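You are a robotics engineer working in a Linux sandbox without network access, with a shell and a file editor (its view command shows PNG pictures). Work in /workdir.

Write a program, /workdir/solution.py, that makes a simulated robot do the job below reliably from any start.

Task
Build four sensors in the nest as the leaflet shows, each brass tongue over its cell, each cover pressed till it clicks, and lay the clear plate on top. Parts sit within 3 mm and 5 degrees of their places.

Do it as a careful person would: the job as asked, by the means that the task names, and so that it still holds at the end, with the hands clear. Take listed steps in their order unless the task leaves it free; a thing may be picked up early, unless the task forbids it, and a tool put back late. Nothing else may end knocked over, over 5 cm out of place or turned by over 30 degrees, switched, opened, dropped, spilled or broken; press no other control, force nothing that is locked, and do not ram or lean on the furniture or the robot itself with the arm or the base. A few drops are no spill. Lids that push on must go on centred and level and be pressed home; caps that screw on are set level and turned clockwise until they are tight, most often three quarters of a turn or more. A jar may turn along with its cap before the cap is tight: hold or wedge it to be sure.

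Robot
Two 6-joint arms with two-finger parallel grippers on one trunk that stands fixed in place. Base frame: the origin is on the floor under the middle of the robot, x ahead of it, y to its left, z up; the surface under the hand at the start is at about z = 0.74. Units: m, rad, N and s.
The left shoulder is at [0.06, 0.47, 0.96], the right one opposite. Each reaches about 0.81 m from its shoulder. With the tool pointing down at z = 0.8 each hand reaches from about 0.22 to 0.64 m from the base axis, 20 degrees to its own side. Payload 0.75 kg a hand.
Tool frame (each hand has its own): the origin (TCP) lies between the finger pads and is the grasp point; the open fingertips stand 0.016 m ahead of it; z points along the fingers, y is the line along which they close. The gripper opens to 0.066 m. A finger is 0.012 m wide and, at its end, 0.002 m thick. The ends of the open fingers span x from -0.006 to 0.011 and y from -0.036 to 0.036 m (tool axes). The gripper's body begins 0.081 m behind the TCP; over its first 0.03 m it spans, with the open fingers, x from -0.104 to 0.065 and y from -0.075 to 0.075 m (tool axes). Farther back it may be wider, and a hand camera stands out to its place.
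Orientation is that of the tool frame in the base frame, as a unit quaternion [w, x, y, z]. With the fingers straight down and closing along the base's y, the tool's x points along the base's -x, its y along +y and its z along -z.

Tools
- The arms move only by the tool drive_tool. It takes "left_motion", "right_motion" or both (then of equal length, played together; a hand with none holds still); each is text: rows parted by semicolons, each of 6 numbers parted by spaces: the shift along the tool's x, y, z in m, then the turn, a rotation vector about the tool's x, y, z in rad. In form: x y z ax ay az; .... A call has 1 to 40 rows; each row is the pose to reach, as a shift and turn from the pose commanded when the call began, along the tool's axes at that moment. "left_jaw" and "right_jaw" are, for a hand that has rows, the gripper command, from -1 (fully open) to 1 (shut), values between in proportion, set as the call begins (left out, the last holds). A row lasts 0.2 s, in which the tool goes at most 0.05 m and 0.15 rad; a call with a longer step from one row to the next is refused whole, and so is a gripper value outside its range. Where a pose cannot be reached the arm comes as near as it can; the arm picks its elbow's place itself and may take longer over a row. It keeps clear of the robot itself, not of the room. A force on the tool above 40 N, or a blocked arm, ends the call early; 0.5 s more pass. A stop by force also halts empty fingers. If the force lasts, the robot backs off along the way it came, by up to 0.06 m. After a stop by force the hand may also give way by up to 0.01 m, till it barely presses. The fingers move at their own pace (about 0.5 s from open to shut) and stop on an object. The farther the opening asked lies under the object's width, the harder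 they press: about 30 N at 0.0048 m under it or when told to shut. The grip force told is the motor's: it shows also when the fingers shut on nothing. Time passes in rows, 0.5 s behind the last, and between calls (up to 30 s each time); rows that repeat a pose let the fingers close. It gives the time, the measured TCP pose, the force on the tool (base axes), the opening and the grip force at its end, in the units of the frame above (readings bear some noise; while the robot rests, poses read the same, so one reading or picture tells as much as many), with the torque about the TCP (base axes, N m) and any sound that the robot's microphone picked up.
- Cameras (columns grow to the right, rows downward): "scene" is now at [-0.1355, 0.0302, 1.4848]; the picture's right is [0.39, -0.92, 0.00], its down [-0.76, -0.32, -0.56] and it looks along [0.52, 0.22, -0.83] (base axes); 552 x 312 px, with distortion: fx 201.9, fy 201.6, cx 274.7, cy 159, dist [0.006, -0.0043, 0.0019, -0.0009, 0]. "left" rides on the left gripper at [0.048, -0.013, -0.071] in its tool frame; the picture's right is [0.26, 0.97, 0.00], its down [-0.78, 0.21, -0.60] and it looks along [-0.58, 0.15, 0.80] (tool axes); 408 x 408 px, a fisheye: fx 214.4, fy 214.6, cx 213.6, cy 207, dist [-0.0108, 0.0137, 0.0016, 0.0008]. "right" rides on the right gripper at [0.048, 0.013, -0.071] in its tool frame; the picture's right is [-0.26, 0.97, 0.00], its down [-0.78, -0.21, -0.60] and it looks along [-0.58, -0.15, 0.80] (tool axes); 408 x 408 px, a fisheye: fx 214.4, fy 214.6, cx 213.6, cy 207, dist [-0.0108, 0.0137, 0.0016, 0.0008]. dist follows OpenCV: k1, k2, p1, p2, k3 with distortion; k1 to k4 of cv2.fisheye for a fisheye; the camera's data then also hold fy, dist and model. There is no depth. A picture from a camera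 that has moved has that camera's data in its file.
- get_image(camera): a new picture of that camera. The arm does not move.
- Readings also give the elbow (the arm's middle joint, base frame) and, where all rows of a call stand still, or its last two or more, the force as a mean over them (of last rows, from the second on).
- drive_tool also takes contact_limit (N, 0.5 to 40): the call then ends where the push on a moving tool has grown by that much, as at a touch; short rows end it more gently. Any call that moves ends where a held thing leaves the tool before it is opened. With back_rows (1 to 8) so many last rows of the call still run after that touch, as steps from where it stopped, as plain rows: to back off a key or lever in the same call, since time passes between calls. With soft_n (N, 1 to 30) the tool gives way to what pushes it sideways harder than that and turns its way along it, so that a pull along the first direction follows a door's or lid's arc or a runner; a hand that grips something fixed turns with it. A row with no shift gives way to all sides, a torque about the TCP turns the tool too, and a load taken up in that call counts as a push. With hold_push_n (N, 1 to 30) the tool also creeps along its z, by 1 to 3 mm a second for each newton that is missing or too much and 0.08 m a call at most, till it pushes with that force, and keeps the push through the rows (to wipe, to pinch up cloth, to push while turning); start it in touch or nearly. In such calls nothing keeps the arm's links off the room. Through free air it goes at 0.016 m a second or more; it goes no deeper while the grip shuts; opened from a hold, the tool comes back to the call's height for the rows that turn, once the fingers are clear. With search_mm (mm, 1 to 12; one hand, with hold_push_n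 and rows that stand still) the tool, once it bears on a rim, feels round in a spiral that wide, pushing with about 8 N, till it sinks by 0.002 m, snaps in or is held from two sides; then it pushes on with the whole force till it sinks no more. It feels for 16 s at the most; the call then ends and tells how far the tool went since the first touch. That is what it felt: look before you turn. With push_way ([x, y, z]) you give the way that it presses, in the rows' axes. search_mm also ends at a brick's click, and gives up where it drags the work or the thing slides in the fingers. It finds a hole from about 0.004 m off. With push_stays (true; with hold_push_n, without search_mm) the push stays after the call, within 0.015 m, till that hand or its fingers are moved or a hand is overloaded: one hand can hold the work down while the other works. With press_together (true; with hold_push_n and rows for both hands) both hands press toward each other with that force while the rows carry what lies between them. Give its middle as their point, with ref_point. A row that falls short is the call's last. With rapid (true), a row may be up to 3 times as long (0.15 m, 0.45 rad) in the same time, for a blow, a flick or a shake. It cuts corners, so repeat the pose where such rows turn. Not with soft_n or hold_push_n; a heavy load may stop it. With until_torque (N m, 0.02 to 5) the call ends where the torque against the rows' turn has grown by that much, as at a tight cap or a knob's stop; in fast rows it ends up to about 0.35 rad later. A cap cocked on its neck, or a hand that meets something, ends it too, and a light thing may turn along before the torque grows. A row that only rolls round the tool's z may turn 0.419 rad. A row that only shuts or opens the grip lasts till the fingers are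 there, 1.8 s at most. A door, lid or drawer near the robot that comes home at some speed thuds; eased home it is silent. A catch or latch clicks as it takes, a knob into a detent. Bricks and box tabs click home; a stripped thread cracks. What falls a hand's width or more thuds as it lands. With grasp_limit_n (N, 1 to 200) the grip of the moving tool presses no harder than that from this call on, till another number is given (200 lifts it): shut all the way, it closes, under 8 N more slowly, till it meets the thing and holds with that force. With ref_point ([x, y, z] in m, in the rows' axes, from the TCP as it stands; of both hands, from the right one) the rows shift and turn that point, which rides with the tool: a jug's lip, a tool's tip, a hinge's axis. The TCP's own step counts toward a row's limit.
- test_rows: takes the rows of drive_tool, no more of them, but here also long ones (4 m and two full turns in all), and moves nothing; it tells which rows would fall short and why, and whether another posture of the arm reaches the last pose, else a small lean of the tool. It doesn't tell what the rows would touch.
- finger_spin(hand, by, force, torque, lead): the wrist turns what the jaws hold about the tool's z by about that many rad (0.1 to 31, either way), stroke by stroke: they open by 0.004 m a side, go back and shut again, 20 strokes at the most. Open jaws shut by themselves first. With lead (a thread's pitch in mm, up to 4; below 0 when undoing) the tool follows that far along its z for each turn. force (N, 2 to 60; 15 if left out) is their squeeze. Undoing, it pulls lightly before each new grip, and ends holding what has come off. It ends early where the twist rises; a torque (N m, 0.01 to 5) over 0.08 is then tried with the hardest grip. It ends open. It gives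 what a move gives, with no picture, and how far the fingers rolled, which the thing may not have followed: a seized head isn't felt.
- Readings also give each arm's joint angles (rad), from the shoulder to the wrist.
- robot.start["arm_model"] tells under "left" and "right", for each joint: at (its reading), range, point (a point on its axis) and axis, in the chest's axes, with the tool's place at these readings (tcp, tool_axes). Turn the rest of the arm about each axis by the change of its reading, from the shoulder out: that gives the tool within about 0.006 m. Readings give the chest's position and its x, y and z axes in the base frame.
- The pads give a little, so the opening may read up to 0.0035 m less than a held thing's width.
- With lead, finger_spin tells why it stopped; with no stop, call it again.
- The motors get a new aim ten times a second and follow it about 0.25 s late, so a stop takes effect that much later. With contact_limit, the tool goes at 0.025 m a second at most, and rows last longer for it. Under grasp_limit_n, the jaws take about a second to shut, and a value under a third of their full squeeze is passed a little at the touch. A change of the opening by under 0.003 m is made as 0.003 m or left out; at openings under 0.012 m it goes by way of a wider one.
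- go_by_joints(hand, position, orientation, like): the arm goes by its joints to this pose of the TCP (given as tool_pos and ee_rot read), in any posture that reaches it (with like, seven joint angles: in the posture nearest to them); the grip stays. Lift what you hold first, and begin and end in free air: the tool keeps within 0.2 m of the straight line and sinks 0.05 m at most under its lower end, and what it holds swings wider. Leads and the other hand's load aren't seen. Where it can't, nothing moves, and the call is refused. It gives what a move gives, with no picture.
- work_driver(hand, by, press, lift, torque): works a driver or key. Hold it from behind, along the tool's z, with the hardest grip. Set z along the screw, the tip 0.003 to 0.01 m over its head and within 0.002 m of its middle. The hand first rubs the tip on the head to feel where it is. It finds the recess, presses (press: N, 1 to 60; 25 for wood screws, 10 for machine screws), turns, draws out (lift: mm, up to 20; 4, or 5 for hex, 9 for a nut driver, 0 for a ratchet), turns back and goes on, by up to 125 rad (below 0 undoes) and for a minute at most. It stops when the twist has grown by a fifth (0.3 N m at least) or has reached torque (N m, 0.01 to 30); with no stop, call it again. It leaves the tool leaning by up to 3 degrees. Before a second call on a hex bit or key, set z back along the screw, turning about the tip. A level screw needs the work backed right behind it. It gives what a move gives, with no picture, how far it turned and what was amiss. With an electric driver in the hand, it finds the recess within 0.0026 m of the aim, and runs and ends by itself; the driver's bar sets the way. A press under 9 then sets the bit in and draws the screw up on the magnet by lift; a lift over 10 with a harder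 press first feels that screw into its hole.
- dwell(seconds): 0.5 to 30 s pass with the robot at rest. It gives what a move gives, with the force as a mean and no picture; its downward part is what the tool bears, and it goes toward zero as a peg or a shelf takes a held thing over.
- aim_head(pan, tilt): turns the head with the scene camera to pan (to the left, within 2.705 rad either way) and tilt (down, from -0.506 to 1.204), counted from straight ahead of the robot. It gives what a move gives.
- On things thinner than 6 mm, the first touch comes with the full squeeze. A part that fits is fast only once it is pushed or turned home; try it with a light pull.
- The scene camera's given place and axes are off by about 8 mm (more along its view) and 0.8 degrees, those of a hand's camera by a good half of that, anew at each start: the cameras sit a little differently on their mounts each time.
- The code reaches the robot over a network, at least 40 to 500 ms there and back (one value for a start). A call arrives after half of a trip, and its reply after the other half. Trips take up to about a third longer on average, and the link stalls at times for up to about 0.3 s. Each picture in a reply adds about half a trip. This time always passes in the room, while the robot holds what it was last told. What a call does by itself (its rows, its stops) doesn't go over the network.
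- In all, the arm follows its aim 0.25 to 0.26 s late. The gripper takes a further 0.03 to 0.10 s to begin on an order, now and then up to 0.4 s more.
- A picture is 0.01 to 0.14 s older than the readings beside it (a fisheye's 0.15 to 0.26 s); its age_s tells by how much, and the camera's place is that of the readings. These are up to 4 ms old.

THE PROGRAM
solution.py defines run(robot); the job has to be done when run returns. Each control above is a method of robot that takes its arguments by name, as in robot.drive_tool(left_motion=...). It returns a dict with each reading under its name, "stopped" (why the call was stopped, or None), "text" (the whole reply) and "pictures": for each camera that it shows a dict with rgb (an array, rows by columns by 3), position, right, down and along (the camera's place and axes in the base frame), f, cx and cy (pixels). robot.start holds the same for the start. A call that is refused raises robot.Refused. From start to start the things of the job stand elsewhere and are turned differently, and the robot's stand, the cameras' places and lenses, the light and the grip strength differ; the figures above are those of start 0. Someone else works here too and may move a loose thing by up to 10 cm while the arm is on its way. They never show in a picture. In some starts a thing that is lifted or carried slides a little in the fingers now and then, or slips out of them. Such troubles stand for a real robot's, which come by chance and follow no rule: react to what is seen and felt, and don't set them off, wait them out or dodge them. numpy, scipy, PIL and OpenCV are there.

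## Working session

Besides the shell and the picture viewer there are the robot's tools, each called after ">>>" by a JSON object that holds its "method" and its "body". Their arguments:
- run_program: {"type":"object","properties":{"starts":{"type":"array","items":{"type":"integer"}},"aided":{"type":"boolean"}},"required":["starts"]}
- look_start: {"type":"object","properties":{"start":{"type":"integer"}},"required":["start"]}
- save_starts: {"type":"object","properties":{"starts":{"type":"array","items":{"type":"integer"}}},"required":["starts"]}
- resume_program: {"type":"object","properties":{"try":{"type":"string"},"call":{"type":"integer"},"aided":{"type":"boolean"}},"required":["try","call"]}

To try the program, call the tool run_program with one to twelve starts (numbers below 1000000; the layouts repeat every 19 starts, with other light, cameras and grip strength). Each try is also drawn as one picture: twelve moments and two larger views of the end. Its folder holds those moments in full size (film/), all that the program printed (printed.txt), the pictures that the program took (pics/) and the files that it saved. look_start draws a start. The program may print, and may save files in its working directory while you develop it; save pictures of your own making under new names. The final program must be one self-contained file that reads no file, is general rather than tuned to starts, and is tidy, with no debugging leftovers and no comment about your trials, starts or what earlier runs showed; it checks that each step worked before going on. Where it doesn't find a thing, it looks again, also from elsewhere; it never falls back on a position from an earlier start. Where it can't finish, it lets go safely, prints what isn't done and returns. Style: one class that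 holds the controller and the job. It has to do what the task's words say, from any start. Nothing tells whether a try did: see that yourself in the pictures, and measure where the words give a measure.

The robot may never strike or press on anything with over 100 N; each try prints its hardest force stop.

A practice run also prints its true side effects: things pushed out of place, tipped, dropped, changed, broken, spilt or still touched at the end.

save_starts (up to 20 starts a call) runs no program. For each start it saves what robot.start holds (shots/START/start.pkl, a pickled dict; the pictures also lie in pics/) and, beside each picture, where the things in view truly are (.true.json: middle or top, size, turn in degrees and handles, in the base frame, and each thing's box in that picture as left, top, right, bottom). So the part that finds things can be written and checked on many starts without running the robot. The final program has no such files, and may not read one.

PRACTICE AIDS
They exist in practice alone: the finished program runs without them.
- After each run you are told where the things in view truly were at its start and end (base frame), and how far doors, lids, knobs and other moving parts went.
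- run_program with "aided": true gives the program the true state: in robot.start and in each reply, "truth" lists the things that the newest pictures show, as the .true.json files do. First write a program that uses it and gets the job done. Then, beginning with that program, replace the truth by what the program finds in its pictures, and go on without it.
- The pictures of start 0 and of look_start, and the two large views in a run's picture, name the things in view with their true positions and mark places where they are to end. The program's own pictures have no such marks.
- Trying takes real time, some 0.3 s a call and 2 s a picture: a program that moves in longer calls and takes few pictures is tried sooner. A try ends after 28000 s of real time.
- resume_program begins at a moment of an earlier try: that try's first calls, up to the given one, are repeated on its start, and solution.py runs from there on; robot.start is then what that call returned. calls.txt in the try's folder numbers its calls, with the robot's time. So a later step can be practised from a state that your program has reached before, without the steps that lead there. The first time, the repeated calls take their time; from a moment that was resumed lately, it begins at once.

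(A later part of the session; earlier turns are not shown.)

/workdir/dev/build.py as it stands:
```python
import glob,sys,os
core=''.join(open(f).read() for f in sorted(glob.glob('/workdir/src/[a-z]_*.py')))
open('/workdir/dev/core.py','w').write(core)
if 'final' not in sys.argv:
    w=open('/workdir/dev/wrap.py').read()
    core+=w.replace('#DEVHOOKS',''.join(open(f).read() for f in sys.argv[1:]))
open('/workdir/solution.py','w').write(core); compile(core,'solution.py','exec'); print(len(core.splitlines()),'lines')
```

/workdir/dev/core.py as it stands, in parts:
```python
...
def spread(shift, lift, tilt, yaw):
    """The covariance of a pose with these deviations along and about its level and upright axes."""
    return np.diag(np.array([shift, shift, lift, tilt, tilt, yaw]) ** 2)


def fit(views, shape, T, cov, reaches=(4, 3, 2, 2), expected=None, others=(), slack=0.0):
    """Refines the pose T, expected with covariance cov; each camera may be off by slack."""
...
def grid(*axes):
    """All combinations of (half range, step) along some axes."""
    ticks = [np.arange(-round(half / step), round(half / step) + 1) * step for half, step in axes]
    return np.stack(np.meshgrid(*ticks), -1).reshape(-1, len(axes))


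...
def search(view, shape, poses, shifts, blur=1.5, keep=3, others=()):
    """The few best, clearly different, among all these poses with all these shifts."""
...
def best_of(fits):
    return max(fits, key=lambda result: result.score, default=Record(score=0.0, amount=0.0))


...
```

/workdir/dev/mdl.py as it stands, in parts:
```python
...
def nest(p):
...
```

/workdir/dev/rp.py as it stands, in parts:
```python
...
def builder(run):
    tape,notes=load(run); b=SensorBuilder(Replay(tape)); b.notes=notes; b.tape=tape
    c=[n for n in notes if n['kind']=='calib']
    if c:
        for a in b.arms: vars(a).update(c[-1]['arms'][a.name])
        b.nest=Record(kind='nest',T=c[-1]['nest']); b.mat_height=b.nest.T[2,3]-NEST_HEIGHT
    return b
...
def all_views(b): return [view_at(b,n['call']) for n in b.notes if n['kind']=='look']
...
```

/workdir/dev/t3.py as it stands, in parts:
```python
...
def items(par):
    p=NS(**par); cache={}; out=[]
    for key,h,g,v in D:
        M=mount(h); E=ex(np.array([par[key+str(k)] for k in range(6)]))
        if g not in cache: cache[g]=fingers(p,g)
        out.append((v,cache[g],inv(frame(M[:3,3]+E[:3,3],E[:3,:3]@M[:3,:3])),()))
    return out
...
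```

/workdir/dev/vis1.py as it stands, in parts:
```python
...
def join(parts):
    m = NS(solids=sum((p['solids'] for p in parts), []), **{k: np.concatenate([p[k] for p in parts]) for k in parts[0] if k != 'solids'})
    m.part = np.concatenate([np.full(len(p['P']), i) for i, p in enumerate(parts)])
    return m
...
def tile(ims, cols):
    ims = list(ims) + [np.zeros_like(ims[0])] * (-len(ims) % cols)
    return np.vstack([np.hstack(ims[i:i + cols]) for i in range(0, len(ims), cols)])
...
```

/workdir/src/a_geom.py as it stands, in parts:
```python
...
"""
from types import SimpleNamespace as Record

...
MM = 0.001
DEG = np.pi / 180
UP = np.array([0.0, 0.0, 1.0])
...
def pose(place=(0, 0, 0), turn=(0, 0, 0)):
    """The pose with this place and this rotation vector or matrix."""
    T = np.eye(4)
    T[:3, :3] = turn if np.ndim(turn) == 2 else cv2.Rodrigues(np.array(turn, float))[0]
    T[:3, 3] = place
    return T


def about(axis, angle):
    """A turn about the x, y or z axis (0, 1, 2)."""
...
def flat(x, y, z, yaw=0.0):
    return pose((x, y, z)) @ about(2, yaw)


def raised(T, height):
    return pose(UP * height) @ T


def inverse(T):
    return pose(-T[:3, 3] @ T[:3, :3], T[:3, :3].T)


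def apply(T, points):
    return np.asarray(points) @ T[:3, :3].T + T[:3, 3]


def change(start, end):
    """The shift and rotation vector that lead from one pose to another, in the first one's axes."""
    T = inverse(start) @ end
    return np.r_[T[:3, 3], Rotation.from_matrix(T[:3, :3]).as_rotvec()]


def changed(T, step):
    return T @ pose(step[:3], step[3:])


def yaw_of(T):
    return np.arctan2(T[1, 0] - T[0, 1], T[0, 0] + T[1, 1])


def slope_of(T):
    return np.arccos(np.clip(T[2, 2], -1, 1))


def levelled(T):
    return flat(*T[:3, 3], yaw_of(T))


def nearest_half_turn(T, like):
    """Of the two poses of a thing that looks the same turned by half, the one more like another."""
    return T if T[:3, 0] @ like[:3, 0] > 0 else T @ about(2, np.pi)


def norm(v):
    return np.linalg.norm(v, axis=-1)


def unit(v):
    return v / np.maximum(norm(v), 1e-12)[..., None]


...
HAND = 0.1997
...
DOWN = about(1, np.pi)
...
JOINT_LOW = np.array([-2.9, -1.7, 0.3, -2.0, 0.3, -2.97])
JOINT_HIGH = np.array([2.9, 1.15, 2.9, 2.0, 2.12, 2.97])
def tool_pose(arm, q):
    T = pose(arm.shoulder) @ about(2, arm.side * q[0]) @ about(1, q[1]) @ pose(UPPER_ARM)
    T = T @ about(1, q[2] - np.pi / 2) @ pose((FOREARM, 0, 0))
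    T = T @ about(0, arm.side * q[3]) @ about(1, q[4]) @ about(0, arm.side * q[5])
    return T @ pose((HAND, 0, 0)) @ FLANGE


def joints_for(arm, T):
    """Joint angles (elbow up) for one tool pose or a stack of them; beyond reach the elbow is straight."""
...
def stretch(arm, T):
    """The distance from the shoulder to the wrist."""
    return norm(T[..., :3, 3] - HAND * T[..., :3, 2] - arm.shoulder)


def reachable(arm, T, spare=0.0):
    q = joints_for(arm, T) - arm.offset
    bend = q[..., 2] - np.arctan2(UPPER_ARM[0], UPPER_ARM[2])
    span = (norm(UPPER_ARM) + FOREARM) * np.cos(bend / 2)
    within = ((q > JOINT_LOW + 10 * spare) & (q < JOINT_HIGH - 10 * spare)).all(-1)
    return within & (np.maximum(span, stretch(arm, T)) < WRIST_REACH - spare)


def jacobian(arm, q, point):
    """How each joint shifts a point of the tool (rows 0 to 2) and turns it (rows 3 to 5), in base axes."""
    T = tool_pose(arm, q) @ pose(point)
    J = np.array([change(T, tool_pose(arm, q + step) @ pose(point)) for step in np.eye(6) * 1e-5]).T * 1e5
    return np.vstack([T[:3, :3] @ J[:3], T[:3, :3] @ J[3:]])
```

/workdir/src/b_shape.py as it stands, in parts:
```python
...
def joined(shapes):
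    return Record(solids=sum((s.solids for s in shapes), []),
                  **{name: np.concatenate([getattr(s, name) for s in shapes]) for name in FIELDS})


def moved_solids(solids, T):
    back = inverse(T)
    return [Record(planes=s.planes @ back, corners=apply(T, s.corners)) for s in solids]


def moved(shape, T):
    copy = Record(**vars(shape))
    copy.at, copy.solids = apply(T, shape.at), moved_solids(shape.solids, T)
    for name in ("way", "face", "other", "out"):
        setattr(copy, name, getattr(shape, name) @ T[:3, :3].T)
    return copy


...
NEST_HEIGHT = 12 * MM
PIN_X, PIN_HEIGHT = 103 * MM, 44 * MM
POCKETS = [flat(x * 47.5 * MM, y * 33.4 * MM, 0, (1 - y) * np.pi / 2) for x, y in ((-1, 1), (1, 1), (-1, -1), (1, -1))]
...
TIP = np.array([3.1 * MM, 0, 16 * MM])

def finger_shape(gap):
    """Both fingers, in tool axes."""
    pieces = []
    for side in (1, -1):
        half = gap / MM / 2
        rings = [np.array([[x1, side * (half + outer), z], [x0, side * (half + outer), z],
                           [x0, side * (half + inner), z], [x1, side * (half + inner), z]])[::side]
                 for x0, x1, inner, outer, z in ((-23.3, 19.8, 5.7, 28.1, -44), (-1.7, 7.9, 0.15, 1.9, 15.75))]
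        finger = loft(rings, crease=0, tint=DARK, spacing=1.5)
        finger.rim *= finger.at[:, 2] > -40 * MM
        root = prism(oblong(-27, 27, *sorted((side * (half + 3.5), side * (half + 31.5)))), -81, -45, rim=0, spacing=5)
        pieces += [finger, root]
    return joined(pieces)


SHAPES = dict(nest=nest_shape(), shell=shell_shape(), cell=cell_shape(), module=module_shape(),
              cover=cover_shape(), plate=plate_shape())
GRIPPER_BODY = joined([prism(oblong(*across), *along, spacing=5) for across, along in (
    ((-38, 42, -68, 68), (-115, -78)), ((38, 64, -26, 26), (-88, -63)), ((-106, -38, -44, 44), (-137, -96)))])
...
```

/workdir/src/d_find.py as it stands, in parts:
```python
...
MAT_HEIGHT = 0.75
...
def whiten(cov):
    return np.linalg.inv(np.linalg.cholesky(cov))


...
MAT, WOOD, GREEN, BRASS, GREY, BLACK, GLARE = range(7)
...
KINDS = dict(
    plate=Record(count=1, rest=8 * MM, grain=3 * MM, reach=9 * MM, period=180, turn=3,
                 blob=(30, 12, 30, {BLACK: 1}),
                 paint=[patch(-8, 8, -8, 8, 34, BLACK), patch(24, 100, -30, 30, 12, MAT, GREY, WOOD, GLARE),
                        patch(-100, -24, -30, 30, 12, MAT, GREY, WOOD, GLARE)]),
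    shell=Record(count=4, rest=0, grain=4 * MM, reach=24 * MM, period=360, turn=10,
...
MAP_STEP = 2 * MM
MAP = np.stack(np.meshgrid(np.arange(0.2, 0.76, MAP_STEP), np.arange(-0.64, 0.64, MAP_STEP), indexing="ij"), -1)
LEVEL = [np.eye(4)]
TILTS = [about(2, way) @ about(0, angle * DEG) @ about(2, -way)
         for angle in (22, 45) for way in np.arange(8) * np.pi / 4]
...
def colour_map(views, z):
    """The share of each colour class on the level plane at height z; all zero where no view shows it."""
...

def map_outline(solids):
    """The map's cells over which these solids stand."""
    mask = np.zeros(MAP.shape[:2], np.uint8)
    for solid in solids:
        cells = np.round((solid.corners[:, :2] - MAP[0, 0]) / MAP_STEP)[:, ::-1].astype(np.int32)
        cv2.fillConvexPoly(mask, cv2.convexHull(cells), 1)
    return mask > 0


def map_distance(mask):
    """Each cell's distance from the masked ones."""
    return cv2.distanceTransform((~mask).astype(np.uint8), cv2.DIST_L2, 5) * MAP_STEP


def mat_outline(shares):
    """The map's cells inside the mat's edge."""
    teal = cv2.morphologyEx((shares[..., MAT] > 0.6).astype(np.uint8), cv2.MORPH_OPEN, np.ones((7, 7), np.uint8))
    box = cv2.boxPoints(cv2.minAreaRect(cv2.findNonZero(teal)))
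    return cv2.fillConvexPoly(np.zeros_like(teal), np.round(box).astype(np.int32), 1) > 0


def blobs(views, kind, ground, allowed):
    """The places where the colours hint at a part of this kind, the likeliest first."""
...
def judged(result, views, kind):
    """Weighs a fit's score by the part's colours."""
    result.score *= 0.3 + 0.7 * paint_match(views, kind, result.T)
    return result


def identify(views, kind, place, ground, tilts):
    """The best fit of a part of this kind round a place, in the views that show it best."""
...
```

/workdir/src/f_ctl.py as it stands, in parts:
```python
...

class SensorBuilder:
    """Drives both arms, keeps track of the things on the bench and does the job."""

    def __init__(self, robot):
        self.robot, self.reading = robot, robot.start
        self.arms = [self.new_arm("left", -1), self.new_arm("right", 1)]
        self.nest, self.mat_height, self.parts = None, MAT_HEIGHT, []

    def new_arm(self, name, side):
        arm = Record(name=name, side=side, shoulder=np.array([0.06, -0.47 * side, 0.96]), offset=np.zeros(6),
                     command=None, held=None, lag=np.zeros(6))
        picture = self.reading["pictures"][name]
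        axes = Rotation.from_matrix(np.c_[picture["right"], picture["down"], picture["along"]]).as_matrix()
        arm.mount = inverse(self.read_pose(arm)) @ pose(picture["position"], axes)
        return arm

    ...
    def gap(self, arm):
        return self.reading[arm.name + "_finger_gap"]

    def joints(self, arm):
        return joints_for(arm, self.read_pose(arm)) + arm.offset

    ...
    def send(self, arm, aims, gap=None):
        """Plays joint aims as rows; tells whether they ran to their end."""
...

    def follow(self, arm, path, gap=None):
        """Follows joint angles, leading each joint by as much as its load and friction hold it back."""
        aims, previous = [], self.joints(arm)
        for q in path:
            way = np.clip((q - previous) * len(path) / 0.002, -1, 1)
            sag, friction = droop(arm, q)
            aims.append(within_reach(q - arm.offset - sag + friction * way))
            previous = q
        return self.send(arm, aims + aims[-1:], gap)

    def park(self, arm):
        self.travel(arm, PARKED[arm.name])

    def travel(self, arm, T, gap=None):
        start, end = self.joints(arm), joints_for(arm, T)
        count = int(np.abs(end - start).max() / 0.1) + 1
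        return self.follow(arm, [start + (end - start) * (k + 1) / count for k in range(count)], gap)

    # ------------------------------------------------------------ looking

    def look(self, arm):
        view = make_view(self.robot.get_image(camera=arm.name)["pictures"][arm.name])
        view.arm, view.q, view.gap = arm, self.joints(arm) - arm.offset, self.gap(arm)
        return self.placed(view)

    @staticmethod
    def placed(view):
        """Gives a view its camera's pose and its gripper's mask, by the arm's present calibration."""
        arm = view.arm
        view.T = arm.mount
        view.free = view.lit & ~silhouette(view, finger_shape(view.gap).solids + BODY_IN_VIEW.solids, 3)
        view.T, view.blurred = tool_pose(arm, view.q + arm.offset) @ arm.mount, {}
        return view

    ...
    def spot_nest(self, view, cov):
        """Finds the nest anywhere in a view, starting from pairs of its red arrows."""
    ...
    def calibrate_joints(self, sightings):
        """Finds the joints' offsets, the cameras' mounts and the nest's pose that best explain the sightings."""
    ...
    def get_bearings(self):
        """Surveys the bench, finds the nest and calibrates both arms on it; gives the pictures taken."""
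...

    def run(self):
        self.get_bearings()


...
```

View /workdir/tmp/m.png

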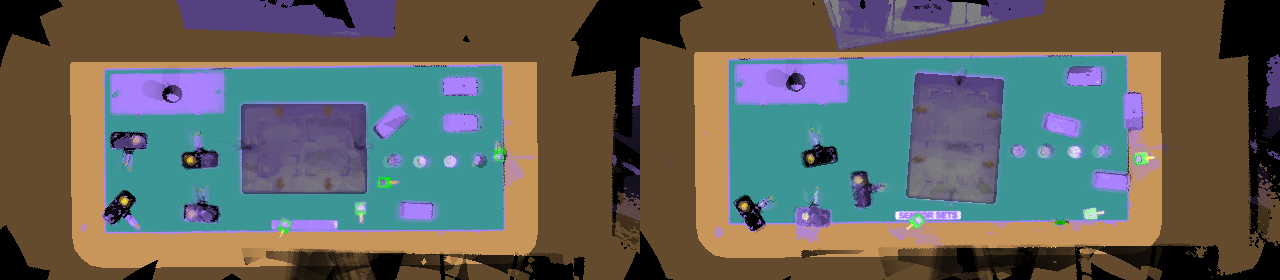

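```bash
cd /workdir
cat > src/e_plan.py <<'E'

# ---------------------------------------------------------------- grips, seats and clearances

WIDEST = 0.066
OPEN_GRIPPER = joined([GRIPPER_BODY, finger_shape(WIDEST)])
PARKED = dict(left=pose((0.33, 0.52, 0.95)) @ DOWN, right=pose((0.33, -0.52, 0.95)) @ DOWN)
MAT_THICKNESS = 11 * MM

# Where each part sits (a shell in its pocket, the plate on the nest, the rest in the shell), how far
# over that place it meets its guides, how much play these leave, and its weight.
SEATS = dict(shell=Record(T=np.eye(4), entry=5 * MM, play=1.0 * MM, weight=0.3),
             cell=Record(T=pose((-17.5 * MM, 0, 9 * MM)), entry=2.7 * MM, play=1.0 * MM, weight=0.0),
             module=Record(T=pose((14.75 * MM, 0, 9 * MM)), entry=2.7 * MM, play=1.0 * MM, weight=0.0),
             cover=Record(T=pose((0, 0, 6.3 * MM)), entry=2.7 * MM, play=1.0 * MM, weight=0.1),
             plate=Record(T=pose((0, 0, 18.3 * MM)), entry=25.7 * MM, play=1.5 * MM, weight=2.5))


def make_grips(width, turns, places, steepest=45, extra=0.0, rough=False):
    """Tool poses in a part's axes: the lowest point of the pads at (x, z), the tool leaning about the closing line."""
    grips = []
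    for turn in turns:
        for x, z, cost in places:
            for lean in np.arange(-steepest, steepest + 1, 5) * DEG:
                corner = TIP + (4.8 * MM * np.clip(lean / 0.4, -1, 1), 0, 0)
                height = z * MM + (4.8 * MM - abs(corner[0] - TIP[0])) * abs(np.sin(lean))
                T = flat(x * MM, 0, height, turn * DEG) @ about(1, -lean) @ DOWN @ pose(-corner)
                grips.append(Record(T=T, width=width * MM, rough=rough, cost=extra + cost + ((lean + 0.15) / 0.5) ** 2))
    return grips


GRIPS = dict(
    shell=make_grips(34, (0, 180), [(s * x, z, c + d) for s in (-1, 1) for x, c in ((15, 0), (18, 0.3)) for z, d in ((1.5, 0), (3, 1))]),
    cell=make_grips(24.5, (0, 90, 180, 270), [(0, 0.8, 0)]),
    module=make_grips(23, (0, 180), [(0, 2.2, 0)]) + make_grips(34.7, (48.5, 131.5, 228.5, 311.5), [(0, 1.2, 0)], 45, 3, True),
    cover=make_grips(34, (0, 180), [(s * x, z, c + d) for s in (-1, 1) for x, c in ((14, 0), (19, 0.5)) for z, d in ((3.5, 0), (6, 1))]),
    plate=make_grips(28, range(0, 360, 15), [(0, 16, 0)], 55))


def look_alikes(kind, T):
    """The poses in which a part looks the same."""
    turns = dict(cell=range(0, 360, 15), cover=(0, 180), plate=(0, 180)).get(kind, (0,))
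    return [T @ about(2, turn * DEG) for turn in turns]


def strain(arm, T):
    """The cost of working at these tool poses: high near the arm's limits, infinite beyond them."""
    within = reachable(arm, T, 2 * MM) & reachable(arm, pose(UP * 0.02) @ T, 1 * MM)
    cost = np.maximum(stretch(arm, T) - 0.57, 0) ** 2 / 0.022 ** 2 + (joints_for(arm, T)[..., 5] / 3) ** 6
    return np.where(within, cost, np.inf)


def drawn_in(arm, T):
    """The pose, drawn toward the shoulder as far as the arm's reach demands."""
    inward = unit((arm.shoulder - T[:3, 3] + HAND * T[:3, 2]) * (1, 1, 0))
    for distance in np.arange(0, 0.2, 1 * MM):
        if reachable(arm, pose(inward * distance) @ T):
            return pose(inward * distance) @ T
    return T


def depth_gap(points, solids, most):
    """The least distance of the points from the solids, negative inside them, up to a bound."""
    for solid in solids:
        low, high = solid.corners.min(0) - most, solid.corners.max(0) + most
        near = points[((points > low) & (points < high)).all(1)]
        most = (near @ solid.planes[:, :3].T + solid.planes[:, 3]).max(1).min(initial=most)
    return most


def distance_between(mover, T, fixed, most=0.012):
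    points, solids = apply(T, mover.at), moved_solids(mover.solids, T)
    low, high = points.min(0) - most, points.max(0) + most
    near = [s for s in fixed.solids if (s.corners.max(0) > low).all() and (s.corners.min(0) < high).all()]
    inside = fixed.at[((fixed.at > low) & (fixed.at < high)).all(1)]
    return min(depth_gap(points, near, most), depth_gap(inside, solids, most))


def droop(arm, q):
    """How far each joint sags under its load, and by how much more it trails through friction."""
    lever = -jacobian(arm, q, (0, 0, -0.11))[2]
    sag = lever * (0, 0.043, 0.033, 0.2, 0.023, 0)
    if arm.held is not None:
        sag = sag - jacobian(arm, q, TIP)[2] * SEATS[arm.held.kind].weight / STIFFNESS
    return sag, np.array([0.004, 0.0015, 0.007, 0.002, 0.002, 0.005]) + np.abs(lever) * (0, 0.024, 0, 0, 0, 0)


STIFFNESS = np.array([43, 265, 227, 15, 37, 15])


def within_reach(q):
    return np.clip(q, JOINT_LOW + (0, 0, 0.13, 0, 0, -0.05), JOINT_HIGH + 0.05)


def slide_spread(held, deviations):
    """The covariance of a held part's pose, from deviations along and about the tool's axes at the fingertips."""
    X = pose(-TIP) @ held
    A = np.kron(np.eye(2), X[:3, :3].T)
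    A[:3, 3:] = X[:3, :3].T @ np.cross(np.eye(3), X[:3, 3]).T
    return A @ np.diag(np.square(deviations)) @ A.T

E
python3 - <<'E'
s=open('/workdir/src/f_ctl.py').read()
a=s.index("    def follow(self, arm, path"); b=s.index("    # ------------------------------------------------------------ looking")
s=s[:a]+'''    def follow(self, arm, path, gap=None, touching=False):
        """Follows joint angles, leading each joint by as much as its load and friction hold it back."""
        aims, previous = [], self.joints(arm)
        arm.lag = arm.lag * np.exp(-np.abs(path[-1] - previous) / 0.3)
        for q in path:
            way = np.clip((q - previous) * len(path) / 0.002, -1, 1)
            sag, friction = droop(arm, q)
            aims.append(within_reach(q - arm.offset - sag - arm.lag + friction * way))
            previous = q
        if not self.send(arm, aims + aims[-1:], gap):
            raise Mishap(self.reading["stopped"])
        if not touching:
            arm.lag = np.clip(arm.lag + 0.55 * (self.joints(arm) - path[-1]), -0.025, 0.025)

    def glide(self, arm, *poses, step=8 * MM, gap=None, touching=False):
        """Moves the tool in straight lines through these poses."""
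        path, start = [], self.tool(arm)
        for T in poses:
            way = change(start, T)
            count = int(max(norm(way[:3]) / step, norm(way[3:]) / 0.08)) + 1
            path += [joints_for(arm, changed(start, way * (k + 1) / count)) for k in range(count)]
            start = T
        self.follow(arm, path, gap, touching)

    def set_gap(self, arm, gap):
        if not self.send(arm, [joints_for(arm, arm.command)] * 4, gap):
            raise Mishap(self.reading["stopped"])

    def settle(self, arm, T, points, tolerance, height=1.2 * MM, tries=8):
        """Corrects, mostly by the wrist, until these points of the tool are where the pose T puts them."""
        for _ in range(tries):
            q = self.joints(arm)
            miss = apply(T, points) - apply(tool_pose(arm, q), points)
            if norm(miss[:, :2]).max() < tolerance and abs(miss[:, 2].mean()) < height:
                return True
            rows = np.vstack([jacobian(arm, q, point)[:3] for point in points])
            weight = np.tile([1 / 0.0002, 1 / 0.0002, 1 / 0.0006], len(points)) / np.sqrt(len(points))
            toward = joints_for(arm, T) - q
            system = np.vstack([rows * weight[:, None], np.diag(1 / JOINT_EASE), np.eye(6) / 0.012])
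            wanted = np.r_[miss.ravel() * weight, np.zeros(6), toward / 0.012]
            self.follow(arm, [q + np.linalg.lstsq(system, wanted, rcond=None)[0]])
        return False

    def aloft(self, arm, T):
        """The pose, raised over all that stands on the bench and kept off the leaflet behind it."""
        points = OPEN_GRIPPER.at if arm.held is None else np.vstack(
            [OPEN_GRIPPER.at, apply(arm.held.grip, SHAPES[arm.held.kind].at)])
        points = apply(T, points)
        rise = max(self.mat_height + NEST_HEIGHT + PIN_HEIGHT + 0.018 - points[:, 2].min(), 0)
        back = max((points[:, 0] - 0.4 * (points[:, 2] + rise - self.mat_height)).max() - self.far_edge, 0)
        return drawn_in(arm, pose((-back, 0, rise)) @ T)

    def travel(self, arm, T, gap=None):
        """Goes up, across and down to a pose, with the other arm out of the way."""
        for other in self.arms:
            if other is not arm and not other.parked:
                self.park(other)
        arm.parked = False
        here, there = self.tool(arm), self.aloft(arm, T)
        start, end = joints_for(arm, self.aloft(arm, here)), joints_for(arm, there)
        if norm(tool_pose(arm, start)[:3, 3] - here[:3, 3]) > 4 * MM:
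            self.glide(arm, tool_pose(arm, start), step=0.02)
        count = int(np.abs(end - start).max() / 0.1) + 1
        across = [tool_pose(arm, start + (end - start) * (k + 1) / count) for k in range(count)]
        self.follow(arm, [joints_for(arm, self.aloft(arm, S)) for S in across], gap)
        if norm(there[:3, 3] - T[:3, 3]) > 1 * MM:
            self.glide(arm, T, step=0.015)

    def park(self, arm):
        arm.parked = True
        self.travel(arm, PARKED[arm.name])
        arm.parked = True

'''+s[b:]
s=s.replace("command=None, held=None, lag=np.zeros(6))","command=None, held=None, parked=True, lag=np.zeros(6))")
s=s.replace("self.nest, self.mat_height, self.parts = None, MAT_HEIGHT, []","self.nest, self.mat_height, self.far_edge = None, MAT_HEIGHT, 0.68\n        self.loose, self.sensors, self.done = [], [{} for _ in POCKETS], set()\n        self.mat = self.taken = None")
s=s.replace("class SensorBuilder:",'''JOINT_EASE = np.array([0.002, 0.002, 0.001, 0.006, 0.01, 0.008])


class Mishap(Exception):
    """A step went wrong in a way that can be made good."""


class CannotFinish(Exception):
    """The job can't be carried on."""


class SensorBuilder:''')
s=s[:s.index("    def run(self):")]
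open('/workdir/src/f_ctl.py','w').write(s)
E
cat > src/g_job.py <<'E'
    # ------------------------------------------------------------ knowing where things are

    def assembly(self):
        """The nest with all that sits in it, in its own axes."""
        pieces = [SHAPES["nest"]]
        for sensor in self.sensors:
            for kind in sensor:
                if kind in ("shell", "cover") or "cover" not in sensor:
                    pieces.append(moved(SHAPES[kind], sensor[kind] if kind == "shell" else sensor["shell"] @ sensor[kind]))
        return joined(pieces)

    def seat(self, kind, pocket):
        """The pose that a part has when it is home."""
        if kind == "plate":
            return self.nest.T @ SEATS[kind].T
        return self.nest.T @ (POCKETS[pocket] if kind == "shell" else self.sensors[pocket]["shell"] @ SEATS[kind].T)

    def obstacles(self, but=None):
        return joined([moved(self.assembly(), self.nest.T)]
                      + [moved(SHAPES[part.kind], part.T) for part in self.loose if part is not but])

    def open_ground(self):
        """The map's cells on and round the mat that no known thing covers."""
        near = (map_distance(self.mat) < 0.1) & (np.abs(MAP[..., 0] - self.far_edge + 0.19) < 0.195)
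        return near & (map_distance(map_outline(self.obstacles().solids)) > 4 * MM)

    def discover(self, views, kind, wanted):
        """Looks for so many more loose parts of a kind in these views."""
        places = blobs(views, kind, self.mat_height, self.open_ground())
        for tilts, enough in ((LEVEL, KINDS[kind].sure), (TILTS, KINDS[kind].sure * 0.75)):
            for place in places[:14 if tilts is LEVEL else wanted + 5]:
                if wanted > 0 and self.open_ground()[map_cell(place)]:
                    found = identify(views, kind, place, self.mat_height, tilts)
                    if found.score > enough and self.open_ground()[map_cell(found.T[:3, 3])]:
                        self.loose.append(Record(kind=kind, T=found.T, tries=0))
                        wanted -= 1
        return wanted == 0

    def take_stock(self, views):
        """Maps the mat and finds the parts on it."""
        shares = colour_map(views, self.mat_height)
        self.mat = mat_outline(shares)
        self.far_edge = MAP[self.mat][:, 0].max() + 0.015
        self.taken = cv2.morphologyEx((shares[..., MAT] < 0.5).astype(np.uint8), cv2.MORPH_OPEN, np.ones((2, 2), np.uint8)) > 0
        for kind, traits in KINDS.items():
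            self.discover(views, kind, traits.count)

    def relocate(self, views, part, radius):
        """Fits a loose part near where it was last seen; tells whether it is still there."""
        shape, others = SHAPES[part.kind], self.obstacles(but=part).solids
        level = slope_of(part.T) < 0.09
        expected = levelled(part.T) if level else part.T
        cov = spread(radius, 3 * MM, 0.008 if level else 0.12, 0.1)
        shifts = grid((radius, radius / 4), (radius, radius / 4), (2 * MM, 2 * MM))
        turns = [expected @ about(2, turn) for turn in ((0,) if part.kind == "cell" else (-0.06, 0, 0.06))]
        found = best_of(judged(fit(views, shape, T, cov, (5, 4, 3, 2, 2), expected, others, 0.5 * MM), views, part.kind)
                        for T in search(views[-1], shape, turns, shifts, others=others))
        if found.score > KINDS[part.kind].sure * 0.9:
            part.T = found.T
        return found.score > KINDS[part.kind].sure * 0.9

    def track_nest(self, view, radius):
        """Measures the nest's pose anew, as this arm in this posture finds it."""
        arm, shape = view.arm, self.assembly()
        others = [] if arm.held is None or arm.held.kind == "plate" else self.held_solids(view)
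        cov = spread(radius, radius / 2, radius * 2, radius * 3)
        starts = search(view, shape, [self.nest.T], grid((radius, radius / 4), (radius, radius / 4), (0, 1)), 2.0, 2, others)
        found = best_of(fit([view], shape, T, cov, (7, 5, 3, 2, 2), self.nest.T, others) for T in starts)
        if found.score < 0.25:
            raise Mishap("the nest is not where it was")
        self.nest.T = found.T

    def track_shell(self, view, pocket, doubt):
        """Measures how a shell sits within the play of its pocket."""
        sensor, around = self.sensors[pocket], self.obstacles().solids
        T = self.nest.T @ sensor["shell"]
        others = around + ([] if view.arm.held is None else self.held_solids(view))
        found = fit([view], SHAPES["shell"], T, spread(doubt, 0.1 * MM, 0.001, doubt * 20), (3, 2, 2), others=others)
        if found.score > 0.25:
            sensor["shell"] = inverse(self.nest.T) @ found.T
        return found

    @staticmethod
    def held_solids(view):
        held = view.arm.held
        return moved_solids(SHAPES[held.kind].solids, view.T @ inverse(view.arm.mount) @ held.grip)

    def track_held(self, view):
        """Measures how the part sits in the fingers; it may have slid since the last look."""
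        arm, part = view.arm, view.arm.held
        tool, shape = view.T @ inverse(arm.mount), SHAPES[part.kind]
        swivel = 0.1 if part.rough else 0.02 if part.kind == "plate" else 0.008
        cov = slide_spread(part.grip, (1.5 * MM, 0.3 * MM, 1.5 * MM, swivel, 0.04, swivel))
        found = fit([view], shape, tool @ part.grip, cov, (5, 4, 3, 2, 2))
        part.grip = inverse(tool) @ found.T
        return found

    # ------------------------------------------------------------ planning

    def has_room(self, T, gap, obstacles):
        """Whether the open gripper keeps clear of everything at this pose and just above it."""
        fingers = finger_shape(round(gap, 3))
        points, body = apply(T, fingers.at), apply(T, GRIPPER_BODY.at)
        floor = [self.mat_height - MAT_THICKNESS * ~self.mat[map_cell(p)] for p in (points, body)]
        if (points[:, 2] - floor[0]).min() < -3 * MM or (body[:, 2] - floor[1]).min() < 10 * MM:
            return False
        if (body[:, 0] - 0.4 * (body[:, 2] - self.mat_height)).max() > self.far_edge:
            return False
        return all(distance_between(fingers, S, obstacles) > 0.5 * MM and distance_between(GRIPPER_BODY, S, obstacles) > 7 * MM
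                   for S in (T, raised(T, 5 * MM)))

    def options(self, kind, T, rough):
        """All grips of a part at this pose that an arm can reach, the easiest first."""
        grips = [grip for grip in GRIPS[kind] if rough or not grip.rough]
        tools = T @ np.array([grip.T for grip in grips])
        found = [Record(arm=arm, grip=grip, T=tool, cost=cost) for arm in self.arms
                 for grip, tool, cost in zip(grips, tools, strain(arm, tools)) if cost < np.inf]
        return sorted(found, key=lambda option: option.cost + option.grip.cost)

    def roomy(self, options, kind, T, but, opening, most):
        """The first so many options that leave the gripper room."""
        obstacles, good = joined([self.obstacles(but), moved(SHAPES[kind], T)]), []
        for option in options:
            if len(good) < most and self.has_room(option.T, option.grip.width + opening, obstacles):
                good.append(option)
        return good

    def plan_direct(self, part, pocket, endings):
        """The easiest way to take a part with a grip that also serves at its seat."""
        plans = []
        for T in look_alikes(part.kind, part.T):
            for end in endings:
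                cost = float(strain(end.arm, T @ end.grip.T)) + end.cost + end.grip.cost + 2 * part.tries
                if cost < np.inf:
                    plans.append(Record(part=part, pocket=pocket, arm=end.arm, grip=end.grip, source=T, T=T @ end.grip.T,
                                        relay=None, cost=cost))
        return self.roomy(sorted(plans, key=lambda plan: plan.cost), part.kind, part.T, part, OPEN_WIDE, 1)

    def plan_relay(self, part, pocket, endings):
        """A way to lay a part down on the mat where a grip that serves at its seat can take it."""
        shape = SHAPES[part.kind]
        starts = self.roomy(self.options(part.kind, part.T, True), part.kind, part.T, part, OPEN_WIDE, 16)
        room = map_distance(self.taken | ~self.mat | map_outline(self.obstacles().solids))
        spots = MAP[::5, ::5][room[::5, ::5] > 0.016]
        poses = np.array([flat(x, y, self.mat_height, yaw * DEG) for x, y in spots if abs(y) < 0.33 for yaw in range(0, 360, 20)])
        outline = np.c_[shape.at[::max(1, len(shape.at) // 80)], np.ones(len(shape.at))[::max(1, len(shape.at) // 80)]]
        margin = room[map_cell((poses @ outline.T).transpose(0, 2, 1))].min(1)
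        poses, margin = poses[margin > 7 * MM], margin[margin > 7 * MM]
        if not (starts and len(poses)):
            return []
        lay = np.array([strain(s.arm, poses @ s.grip.T) + s.cost + s.grip.cost for s in starts])
        turns = look_alikes(part.kind, np.eye(4))[::3 if part.kind == "cell" else 1]
        takes = [(end, turn) for end in endings[:24] for turn in turns]
        take = np.array([strain(end.arm, poses @ turn @ end.grip.T) + end.cost + end.grip.cost for end, turn in takes])
        total = lay.min(0) + take.min(0) + 0.02 / margin
        for k in np.argsort(total)[:60]:
            start, (end, turn), T = starts[lay[:, k].argmin()], takes[take[:, k].argmin()], poses[k]
            both = [Record(T=T @ start.grip.T, grip=start.grip), Record(T=T @ turn @ end.grip.T, grip=end.grip)]
            if total[k] < np.inf and len(self.roomy(both, part.kind, T, part, OPEN_WIDE + 6 * MM, 2)) == 2:
                return [Record(part=part, pocket=pocket, arm=start.arm, grip=start.grip, source=part.T, T=start.T,
                               relay=T, cost=total[k] + RELAY_COST + 2 * part.tries)]
        return []

    def plan(self, kind, pockets):
        """The easiest move that brings a loose part of this kind to one of these pockets, or toward it."""
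        parts, endings = [part for part in self.loose if part.kind == kind], {}
        for pocket in pockets:
            T = self.seat(kind, pocket)
            endings[pocket] = self.roomy(self.options(kind, T, False), kind, T, None, OPEN_NARROW, 60)
        plans = [plan for pocket in pockets for part in parts for plan in self.plan_direct(part, pocket, endings[pocket])]
        for pocket in pockets:
            for part in parts:
                if endings[pocket] and all(plan.cost > RELAY_COST + 3 and plan.relay is None for plan in plans):
                    plans += self.plan_relay(part, pocket, endings[pocket])
        return min(plans, key=lambda plan: plan.cost, default=None)

    # ------------------------------------------------------------ handling parts

    def pick(self, plan):
        """Takes a loose part as planned; tells whether it is in the hand."""
        arm, part, grip = plan.arm, plan.part, plan.grip
        part.T = plan.source
        self.travel(arm, drawn_in(arm, raised(plan.T, 0.02) @ pose((0, 0, -0.035))), grip.width + OPEN_WIDE)
        views = [self.look(arm)]
        if not self.relocate(views, part, 8 * MM):
            self.loose.remove(part)
            self.discover(views, part.kind, 1)
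            return False
        if strain(arm, part.T @ grip.T) == np.inf:
            return False
        self.glide(arm, raised(part.T @ grip.T, 14 * MM))
        views.append(self.look(arm))
        if not self.relocate(views, part, 3 * MM):
            return False
        T = part.T @ grip.T
        self.settle(arm, raised(T, 9 * MM), TIP[None], 1.2 * MM, 3 * MM, 4)
        self.glide(arm, T, step=4 * MM, touching=True)
        self.settle(arm, T, TIP[None], 1.5 * MM, 0.9 * MM, 3)
        slip = change(grip.T, inverse(part.T) @ self.tool(arm)) * (1, 0, 1, 0, 1, 0)
        self.set_gap(arm, 0.0)
        self.loose.remove(part)
        part.grip, part.rough, part.width, arm.held = inverse(changed(grip.T, slip)), grip.rough, grip.width, part
        self.glide(arm, drawn_in(arm, raised(self.tool(arm), 0.02)), step=6 * MM)
        if not grip.width - 6 * MM < self.gap(arm) < grip.width + 3 * MM:
            raise Mishap("the grip missed")
        self.track_held(self.look(arm))
        if part.kind in ("shell", "module", "cover"):
            self.taken &= map_distance(map_outline(moved_solids(SHAPES[part.kind].solids, part.T))) > 12 * MM
        return True

    def release(self, arm):
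        part, arm.held = arm.held, None
        part.T = self.tool(arm) @ part.grip
        self.set_gap(arm, part.width + OPEN_NARROW)
        self.glide(arm, raised(self.tool(arm), 14 * MM), step=4 * MM)
        self.glide(arm, drawn_in(arm, raised(self.tool(arm), 8 * MM) @ pose((0, 0, -0.02))), gap=WIDEST)
        return part

    def lay_down(self, arm, T):
        """Lays the held part on the mat."""
        part = arm.held
        self.travel(arm, drawn_in(arm, raised(T @ inverse(part.grip), 0.02)))
        self.track_held(self.look(arm))
        self.glide(arm, raised(T @ inverse(part.grip), -2 * MM), step=4 * MM, touching=True)
        self.loose.append(self.release(arm))
        part.T = flat(*part.T[:2, 3], self.mat_height, yaw_of(part.T))
        self.relocate([self.look(arm)], part, 6 * MM)

    def sight_seat(self, arm, pocket, radius):
        """Measures the held part and its seat in one picture; gives the seat's pose."""
        view, kind = self.look(arm), arm.held.kind
        self.track_held(view)
        self.track_nest(view, radius)
        if kind not in ("shell", "plate"):
            self.track_shell(view, pocket, 0.3 * MM)
        return self.seat(kind, pocket)

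    def insert(self, arm, pocket):
        """Lowers the held part into its seat; if it lands on a guide, it is lifted and tried again."""
        part, fits = arm.held, SEATS[arm.held.kind]
        seat = self.seat(part.kind, pocket)
        self.travel(arm, drawn_in(arm, raised(seat @ inverse(part.grip), fits.entry + 0.018)))
        seat = self.sight_seat(arm, pocket, 6 * MM)
        self.glide(arm, raised(seat @ inverse(part.grip), fits.entry + 5 * MM))
        for attempt in range(6):
            seat = self.sight_seat(arm, pocket, 2 * MM)
            goal, ends = seat @ inverse(part.grip), apply(part.grip, ENDS[part.kind])
            self.settle(arm, raised(goal, fits.entry + 2 * MM), ends, 0.4 * fits.play, tries=12)
            self.lower(arm, goal, ends, 2 * MM)
            seat = self.sight_seat(arm, pocket, 2 * MM)
            miss = apply(inverse(seat) @ self.tool(arm) @ part.grip, ENDS[part.kind]) - ENDS[part.kind]
            if self.is_down(part.kind, miss):
                return True
            self.glide(arm, raised(self.tool(arm), fits.entry + 5 * MM - miss[:, 2].min()), step=4 * MM)
        return False

    def is_down(self, kind, miss):
        return miss[:, 2].max() < 1.3 * MM

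    def lower(self, arm, goal, ends, beyond):
        """Goes straight down from where the tool is until a little under the goal's height."""
        here = self.tool(arm)
        drop = (apply(here, ends) - apply(goal, ends))[:, 2].mean() + beyond
        self.glide(arm, raised(here, -drop), step=2.5 * MM, touching=True)

    def check_seated(self, arm, part, pocket):
        """Looks whether a released part sits in its place, and notes how."""
        view = self.look(arm)
        self.track_nest(view, 3 * MM)
        seat = self.seat(part.kind, pocket)
        found = fit([view], SHAPES[part.kind], seat, spread(1.5 * MM, 1 * MM, 0.03, 0.03), (5, 4, 3, 2, 2), others=self.obstacles().solids)
        if part.kind == "shell":
            self.sensors[pocket]["shell"] = POCKETS[pocket]
            self.track_shell(view, pocket, 1 * MM)
        elif part.kind != "plate":
            self.sensors[pocket][part.kind] = SEATS[part.kind].T
        return found

    def press_cover(self, arm, pocket):
        """Presses the middle of a cover with the shut fingers, ever harder, until it clicks."""
        top = apply(self.seat("cover", pocket), UP * 12 * MM)
        outward = np.arctan2(*(top - arm.shoulder)[1::-1])
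        poses = [flat(*top, outward) @ about(1, -lean) @ DOWN @ pose(-TIP - (4.8 * MM * min(lean / 0.1, 1), 0, 0)) for lean in np.arange(0, 0.9, 0.05)]
        T = min(poses, key=lambda T: strain(arm, T) + 2 * (1 + T[2, 2]))
        self.travel(arm, drawn_in(arm, raised(T, 0.02)), 0.0)
        before = self.nest.T
        self.track_nest(self.look(arm), 4 * MM)
        T = self.nest.T @ inverse(before) @ T
        self.settle(arm, raised(T, 6 * MM), TIP[None], 1.5 * MM, 2 * MM, 4)
        self.glide(arm, T, step=3 * MM, touching=True)
        rest, give = joints_for(arm, arm.command), -jacobian(arm, self.joints(arm), TIP)[2] / STIFFNESS
        clicked = False
        for force in (6, 10, 14, 18, 22, 26, 30, 34):
            self.send(arm, [within_reach(rest + give * force)] * 3)
            clicked = "click" in self.reading["text"]
            if clicked:
                break
        self.send(arm, [rest] * 2)
        self.glide(arm, drawn_in(arm, raised(T, 0.03)))
        return clicked

    # ------------------------------------------------------------ the job

    def install(self, kind, pockets):
        """Brings one part of this kind home in one of these pockets; gives that pocket."""
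        for _ in range(6):
            plan = self.plan(kind, pockets)
            if plan is None:
                raise CannotFinish(f"no {kind} can be brought to its place")
            if not self.pick(plan):
                continue
            if plan.relay is not None:
                self.lay_down(plan.arm, plan.relay)
                continue
            self.insert(plan.arm, plan.pocket)
            self.check_seated(plan.arm, self.release(plan.arm), plan.pocket)
            if kind == "cover":
                self.press_cover(plan.arm, plan.pocket)
            return plan.pocket
        raise CannotFinish(f"a {kind} could not be seated")

    def run(self):
        self.take_stock(self.get_bearings())
        for kind, pockets in STEPS:
            left = list(pockets)
            while left:
                left.remove(self.install(kind, left))
        for arm in self.arms:
            self.park(arm)


def run(robot):
    SensorBuilder(robot).run()
E
python3 - <<'E'
s=open('/workdir/src/f_ctl.py').read()
s=s.replace("JOINT_EASE =",'''STEPS = ([("shell", (0, 1, 2, 3))] + [(kind, pockets) for pockets in ((0,), (1, 2, 3)) for kind in ("cell", "module", "cover")]
         + [("plate", (0,))])
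ENDS = {kind: np.array([[-half, 0, 0], [half, 0, 0]]) * MM
        for kind, half in dict(shell=36, cell=12, module=13, cover=36, plate=103).items()}
OPEN_WIDE, OPEN_NARROW = 10 * MM, 5 * MM
RELAY_COST = 4.0
JOINT_EASE =''')
open('/workdir/src/f_ctl.py','w').write(s)
s=open('/workdir/src/d_find.py').read()
for k,v in dict(plate=.33,shell=.33,cover=.55,module=.3,cell=.5).items(): s=s.replace(k+"=Record(count=",k+"=Record(sure=%g, count="%v)
s=s.replace('def map_outline(','''def map_cell(points):
    cells = np.round((points[..., :2] - MAP[0, 0]) / MAP_STEP).astype(int)
    return tuple(np.clip(cells[..., k], 0, MAP.shape[k] - 1) for k in (0, 1))


def map_outline(''')
open('/workdir/src/d_find.py','w').write(s)
s=open('/workdir/src/b_shape.py').read()
s=s.replace("def finger_shape(gap):","@lru_cache(64)\ndef finger_shape(gap):")
open('/workdir/src/b_shape.py','w').write(s)
s=open('/workdir/src/a_geom.py').read()
s=s.replace("from types import","from functools import lru_cache\nfrom types import")
open('/workdir/src/a_geom.py','w').write(s)
E
python3 dev/build.py; cat > dev/tplan.py <<'E'
from rp import *
def dry(b):
    for kind,pockets in STEPS:
        left=list(pockets); out=[]; t0=time.time()
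        while left:
            p=b.plan(kind,left)
            if p is None: out.append('NONE%s'%left); break
            lean=np.arctan2(-p.grip.T[2,0],-p.grip.T[2,2])/DEG
            out.append('%s%s%d(%.1f)%s'%('R:' if p.relay is not None else '%d:'%p.pocket,p.arm.name[0],round(lean),p.cost,'!' if p.grip.rough else ''))
            if kind in ('shell','module','cover'): b.taken&=map_distance(map_outline(moved_solids(SHAPES[kind].solids,p.part.T)))>.012
            if len(out)>10: break
            if p.relay is not None: p.part.T=p.relay; continue
            b.loose=[x for x in b.loose if x is not p.part]; left.remove(p.pocket)
            if kind!='plate': b.sensors[p.pocket][kind]=POCKETS[p.pocket] if kind=='shell' else SEATS[kind].T
        print(kind,' '.join(out),'%.0fs'%(time.time()-t0),end=' | ')
    print()
if __name__=='__main__':
  for run in sys.argv[1:]:
    b=builder(run); tape=b.tape; notes=b.notes
    import os
    f='/workdir/tmp/cal_%s.pkl'%run
    V=all_views(b)[:24]
    if [n for n in notes if n['kind']=='calib'][-1]['rms']>5:
        for a in b.arms: a.offset=np.zeros(6); a.mount=a.seen_mount; a.mount_cov=spread(1e-4,1e-4,.002,.002)
        S=[]
        for v in V:
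            r=b.spot_nest(b.placed(v),spread(.03,.02,.08,.15))
            if r.score>.33: S.append((v,inverse(v.T)@nearest_half_turn(r.T,b.nest.T),whiten(4*r.cov+spread(6e-4,6e-4,.003,.003))))
        b.calibrate_joints(S); V=[b.placed(v) for v in V]
    t0=time.time(); b.take_stock(V); print('%.0fs'%(time.time()-t0),[(p.kind[:2],round(slope_of(p.T)/DEG)) for p in b.loose]); dry(b)
E
python3 dev/tplan.py 008_start0 008_start1
```

```text
1435 lines
8s [('pl', 3), ('sh', 1), ('sh', 0), ('sh', 1), ('sh', 0), ('co', 0), ('co', 1), ('co', 1), ('co', 0), ('mo', 1), ('mo', 1), ('mo', 1), ('mo', 0), ('ce', 0), ('ce', 0), ('ce', 0), ('ce', 0)]
shell 2:l-5(0.3) 0:l-10(0.4) 3:l-10(0.6) 1:l-25(0.8) 5s | cell R:r-5(5.6) 0:l-10(0.1) 4s | module 0:l-15(0.3) 0s | cover R:r-20(8.1) 0:l-10(0.1) 1s | cell 3:r0(0.1) 2:r-25(0.6) 1:r-25(0.6) 5s | module 3:r-10(0.3) 1:r-20(0.3) 2:r-35(1.0) 1s | cover 3:r0(0.2) 1:r-20(0.3) 2:r-25(0.6) 3s | plate 0:l-15(0.1) 0s | 
15s [('pl', 2), ('sh', 0), ('sh', 0), ('sh', 0), ('sh', 0), ('co', 1), ('co', 1), ('co', 1), ('co', 26), ('mo', 0), ('mo', 0), ('mo', 0), ('mo', 57), ('ce', 0), ('ce', 0), ('ce', 0), ('ce', 0)]
shell 3:l10(0.4) 1:l-15(0.5) 2:l-20(0.6) 0:l45(5.2) 5s | cell 0:r-35(0.9) 0s | module 0:r-25(0.5) 0s | cover 0:r-25(0.6) 1s | cell 1:r-10(0.1) 3:r-20(0.4) 2:r-40(1.5) 4s | module 1:r-10(0.1) 3:l5(0.2) R:r-20(6.3) 2:l-35(1.2) 2s | cover 1:r-10(0.1) R:r-10(5.8) 2:l-30(1.0) R:r-10(6.1) 3:l-25(1.0) 6s | plate 0:l-20(0.4) 0s | 
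```

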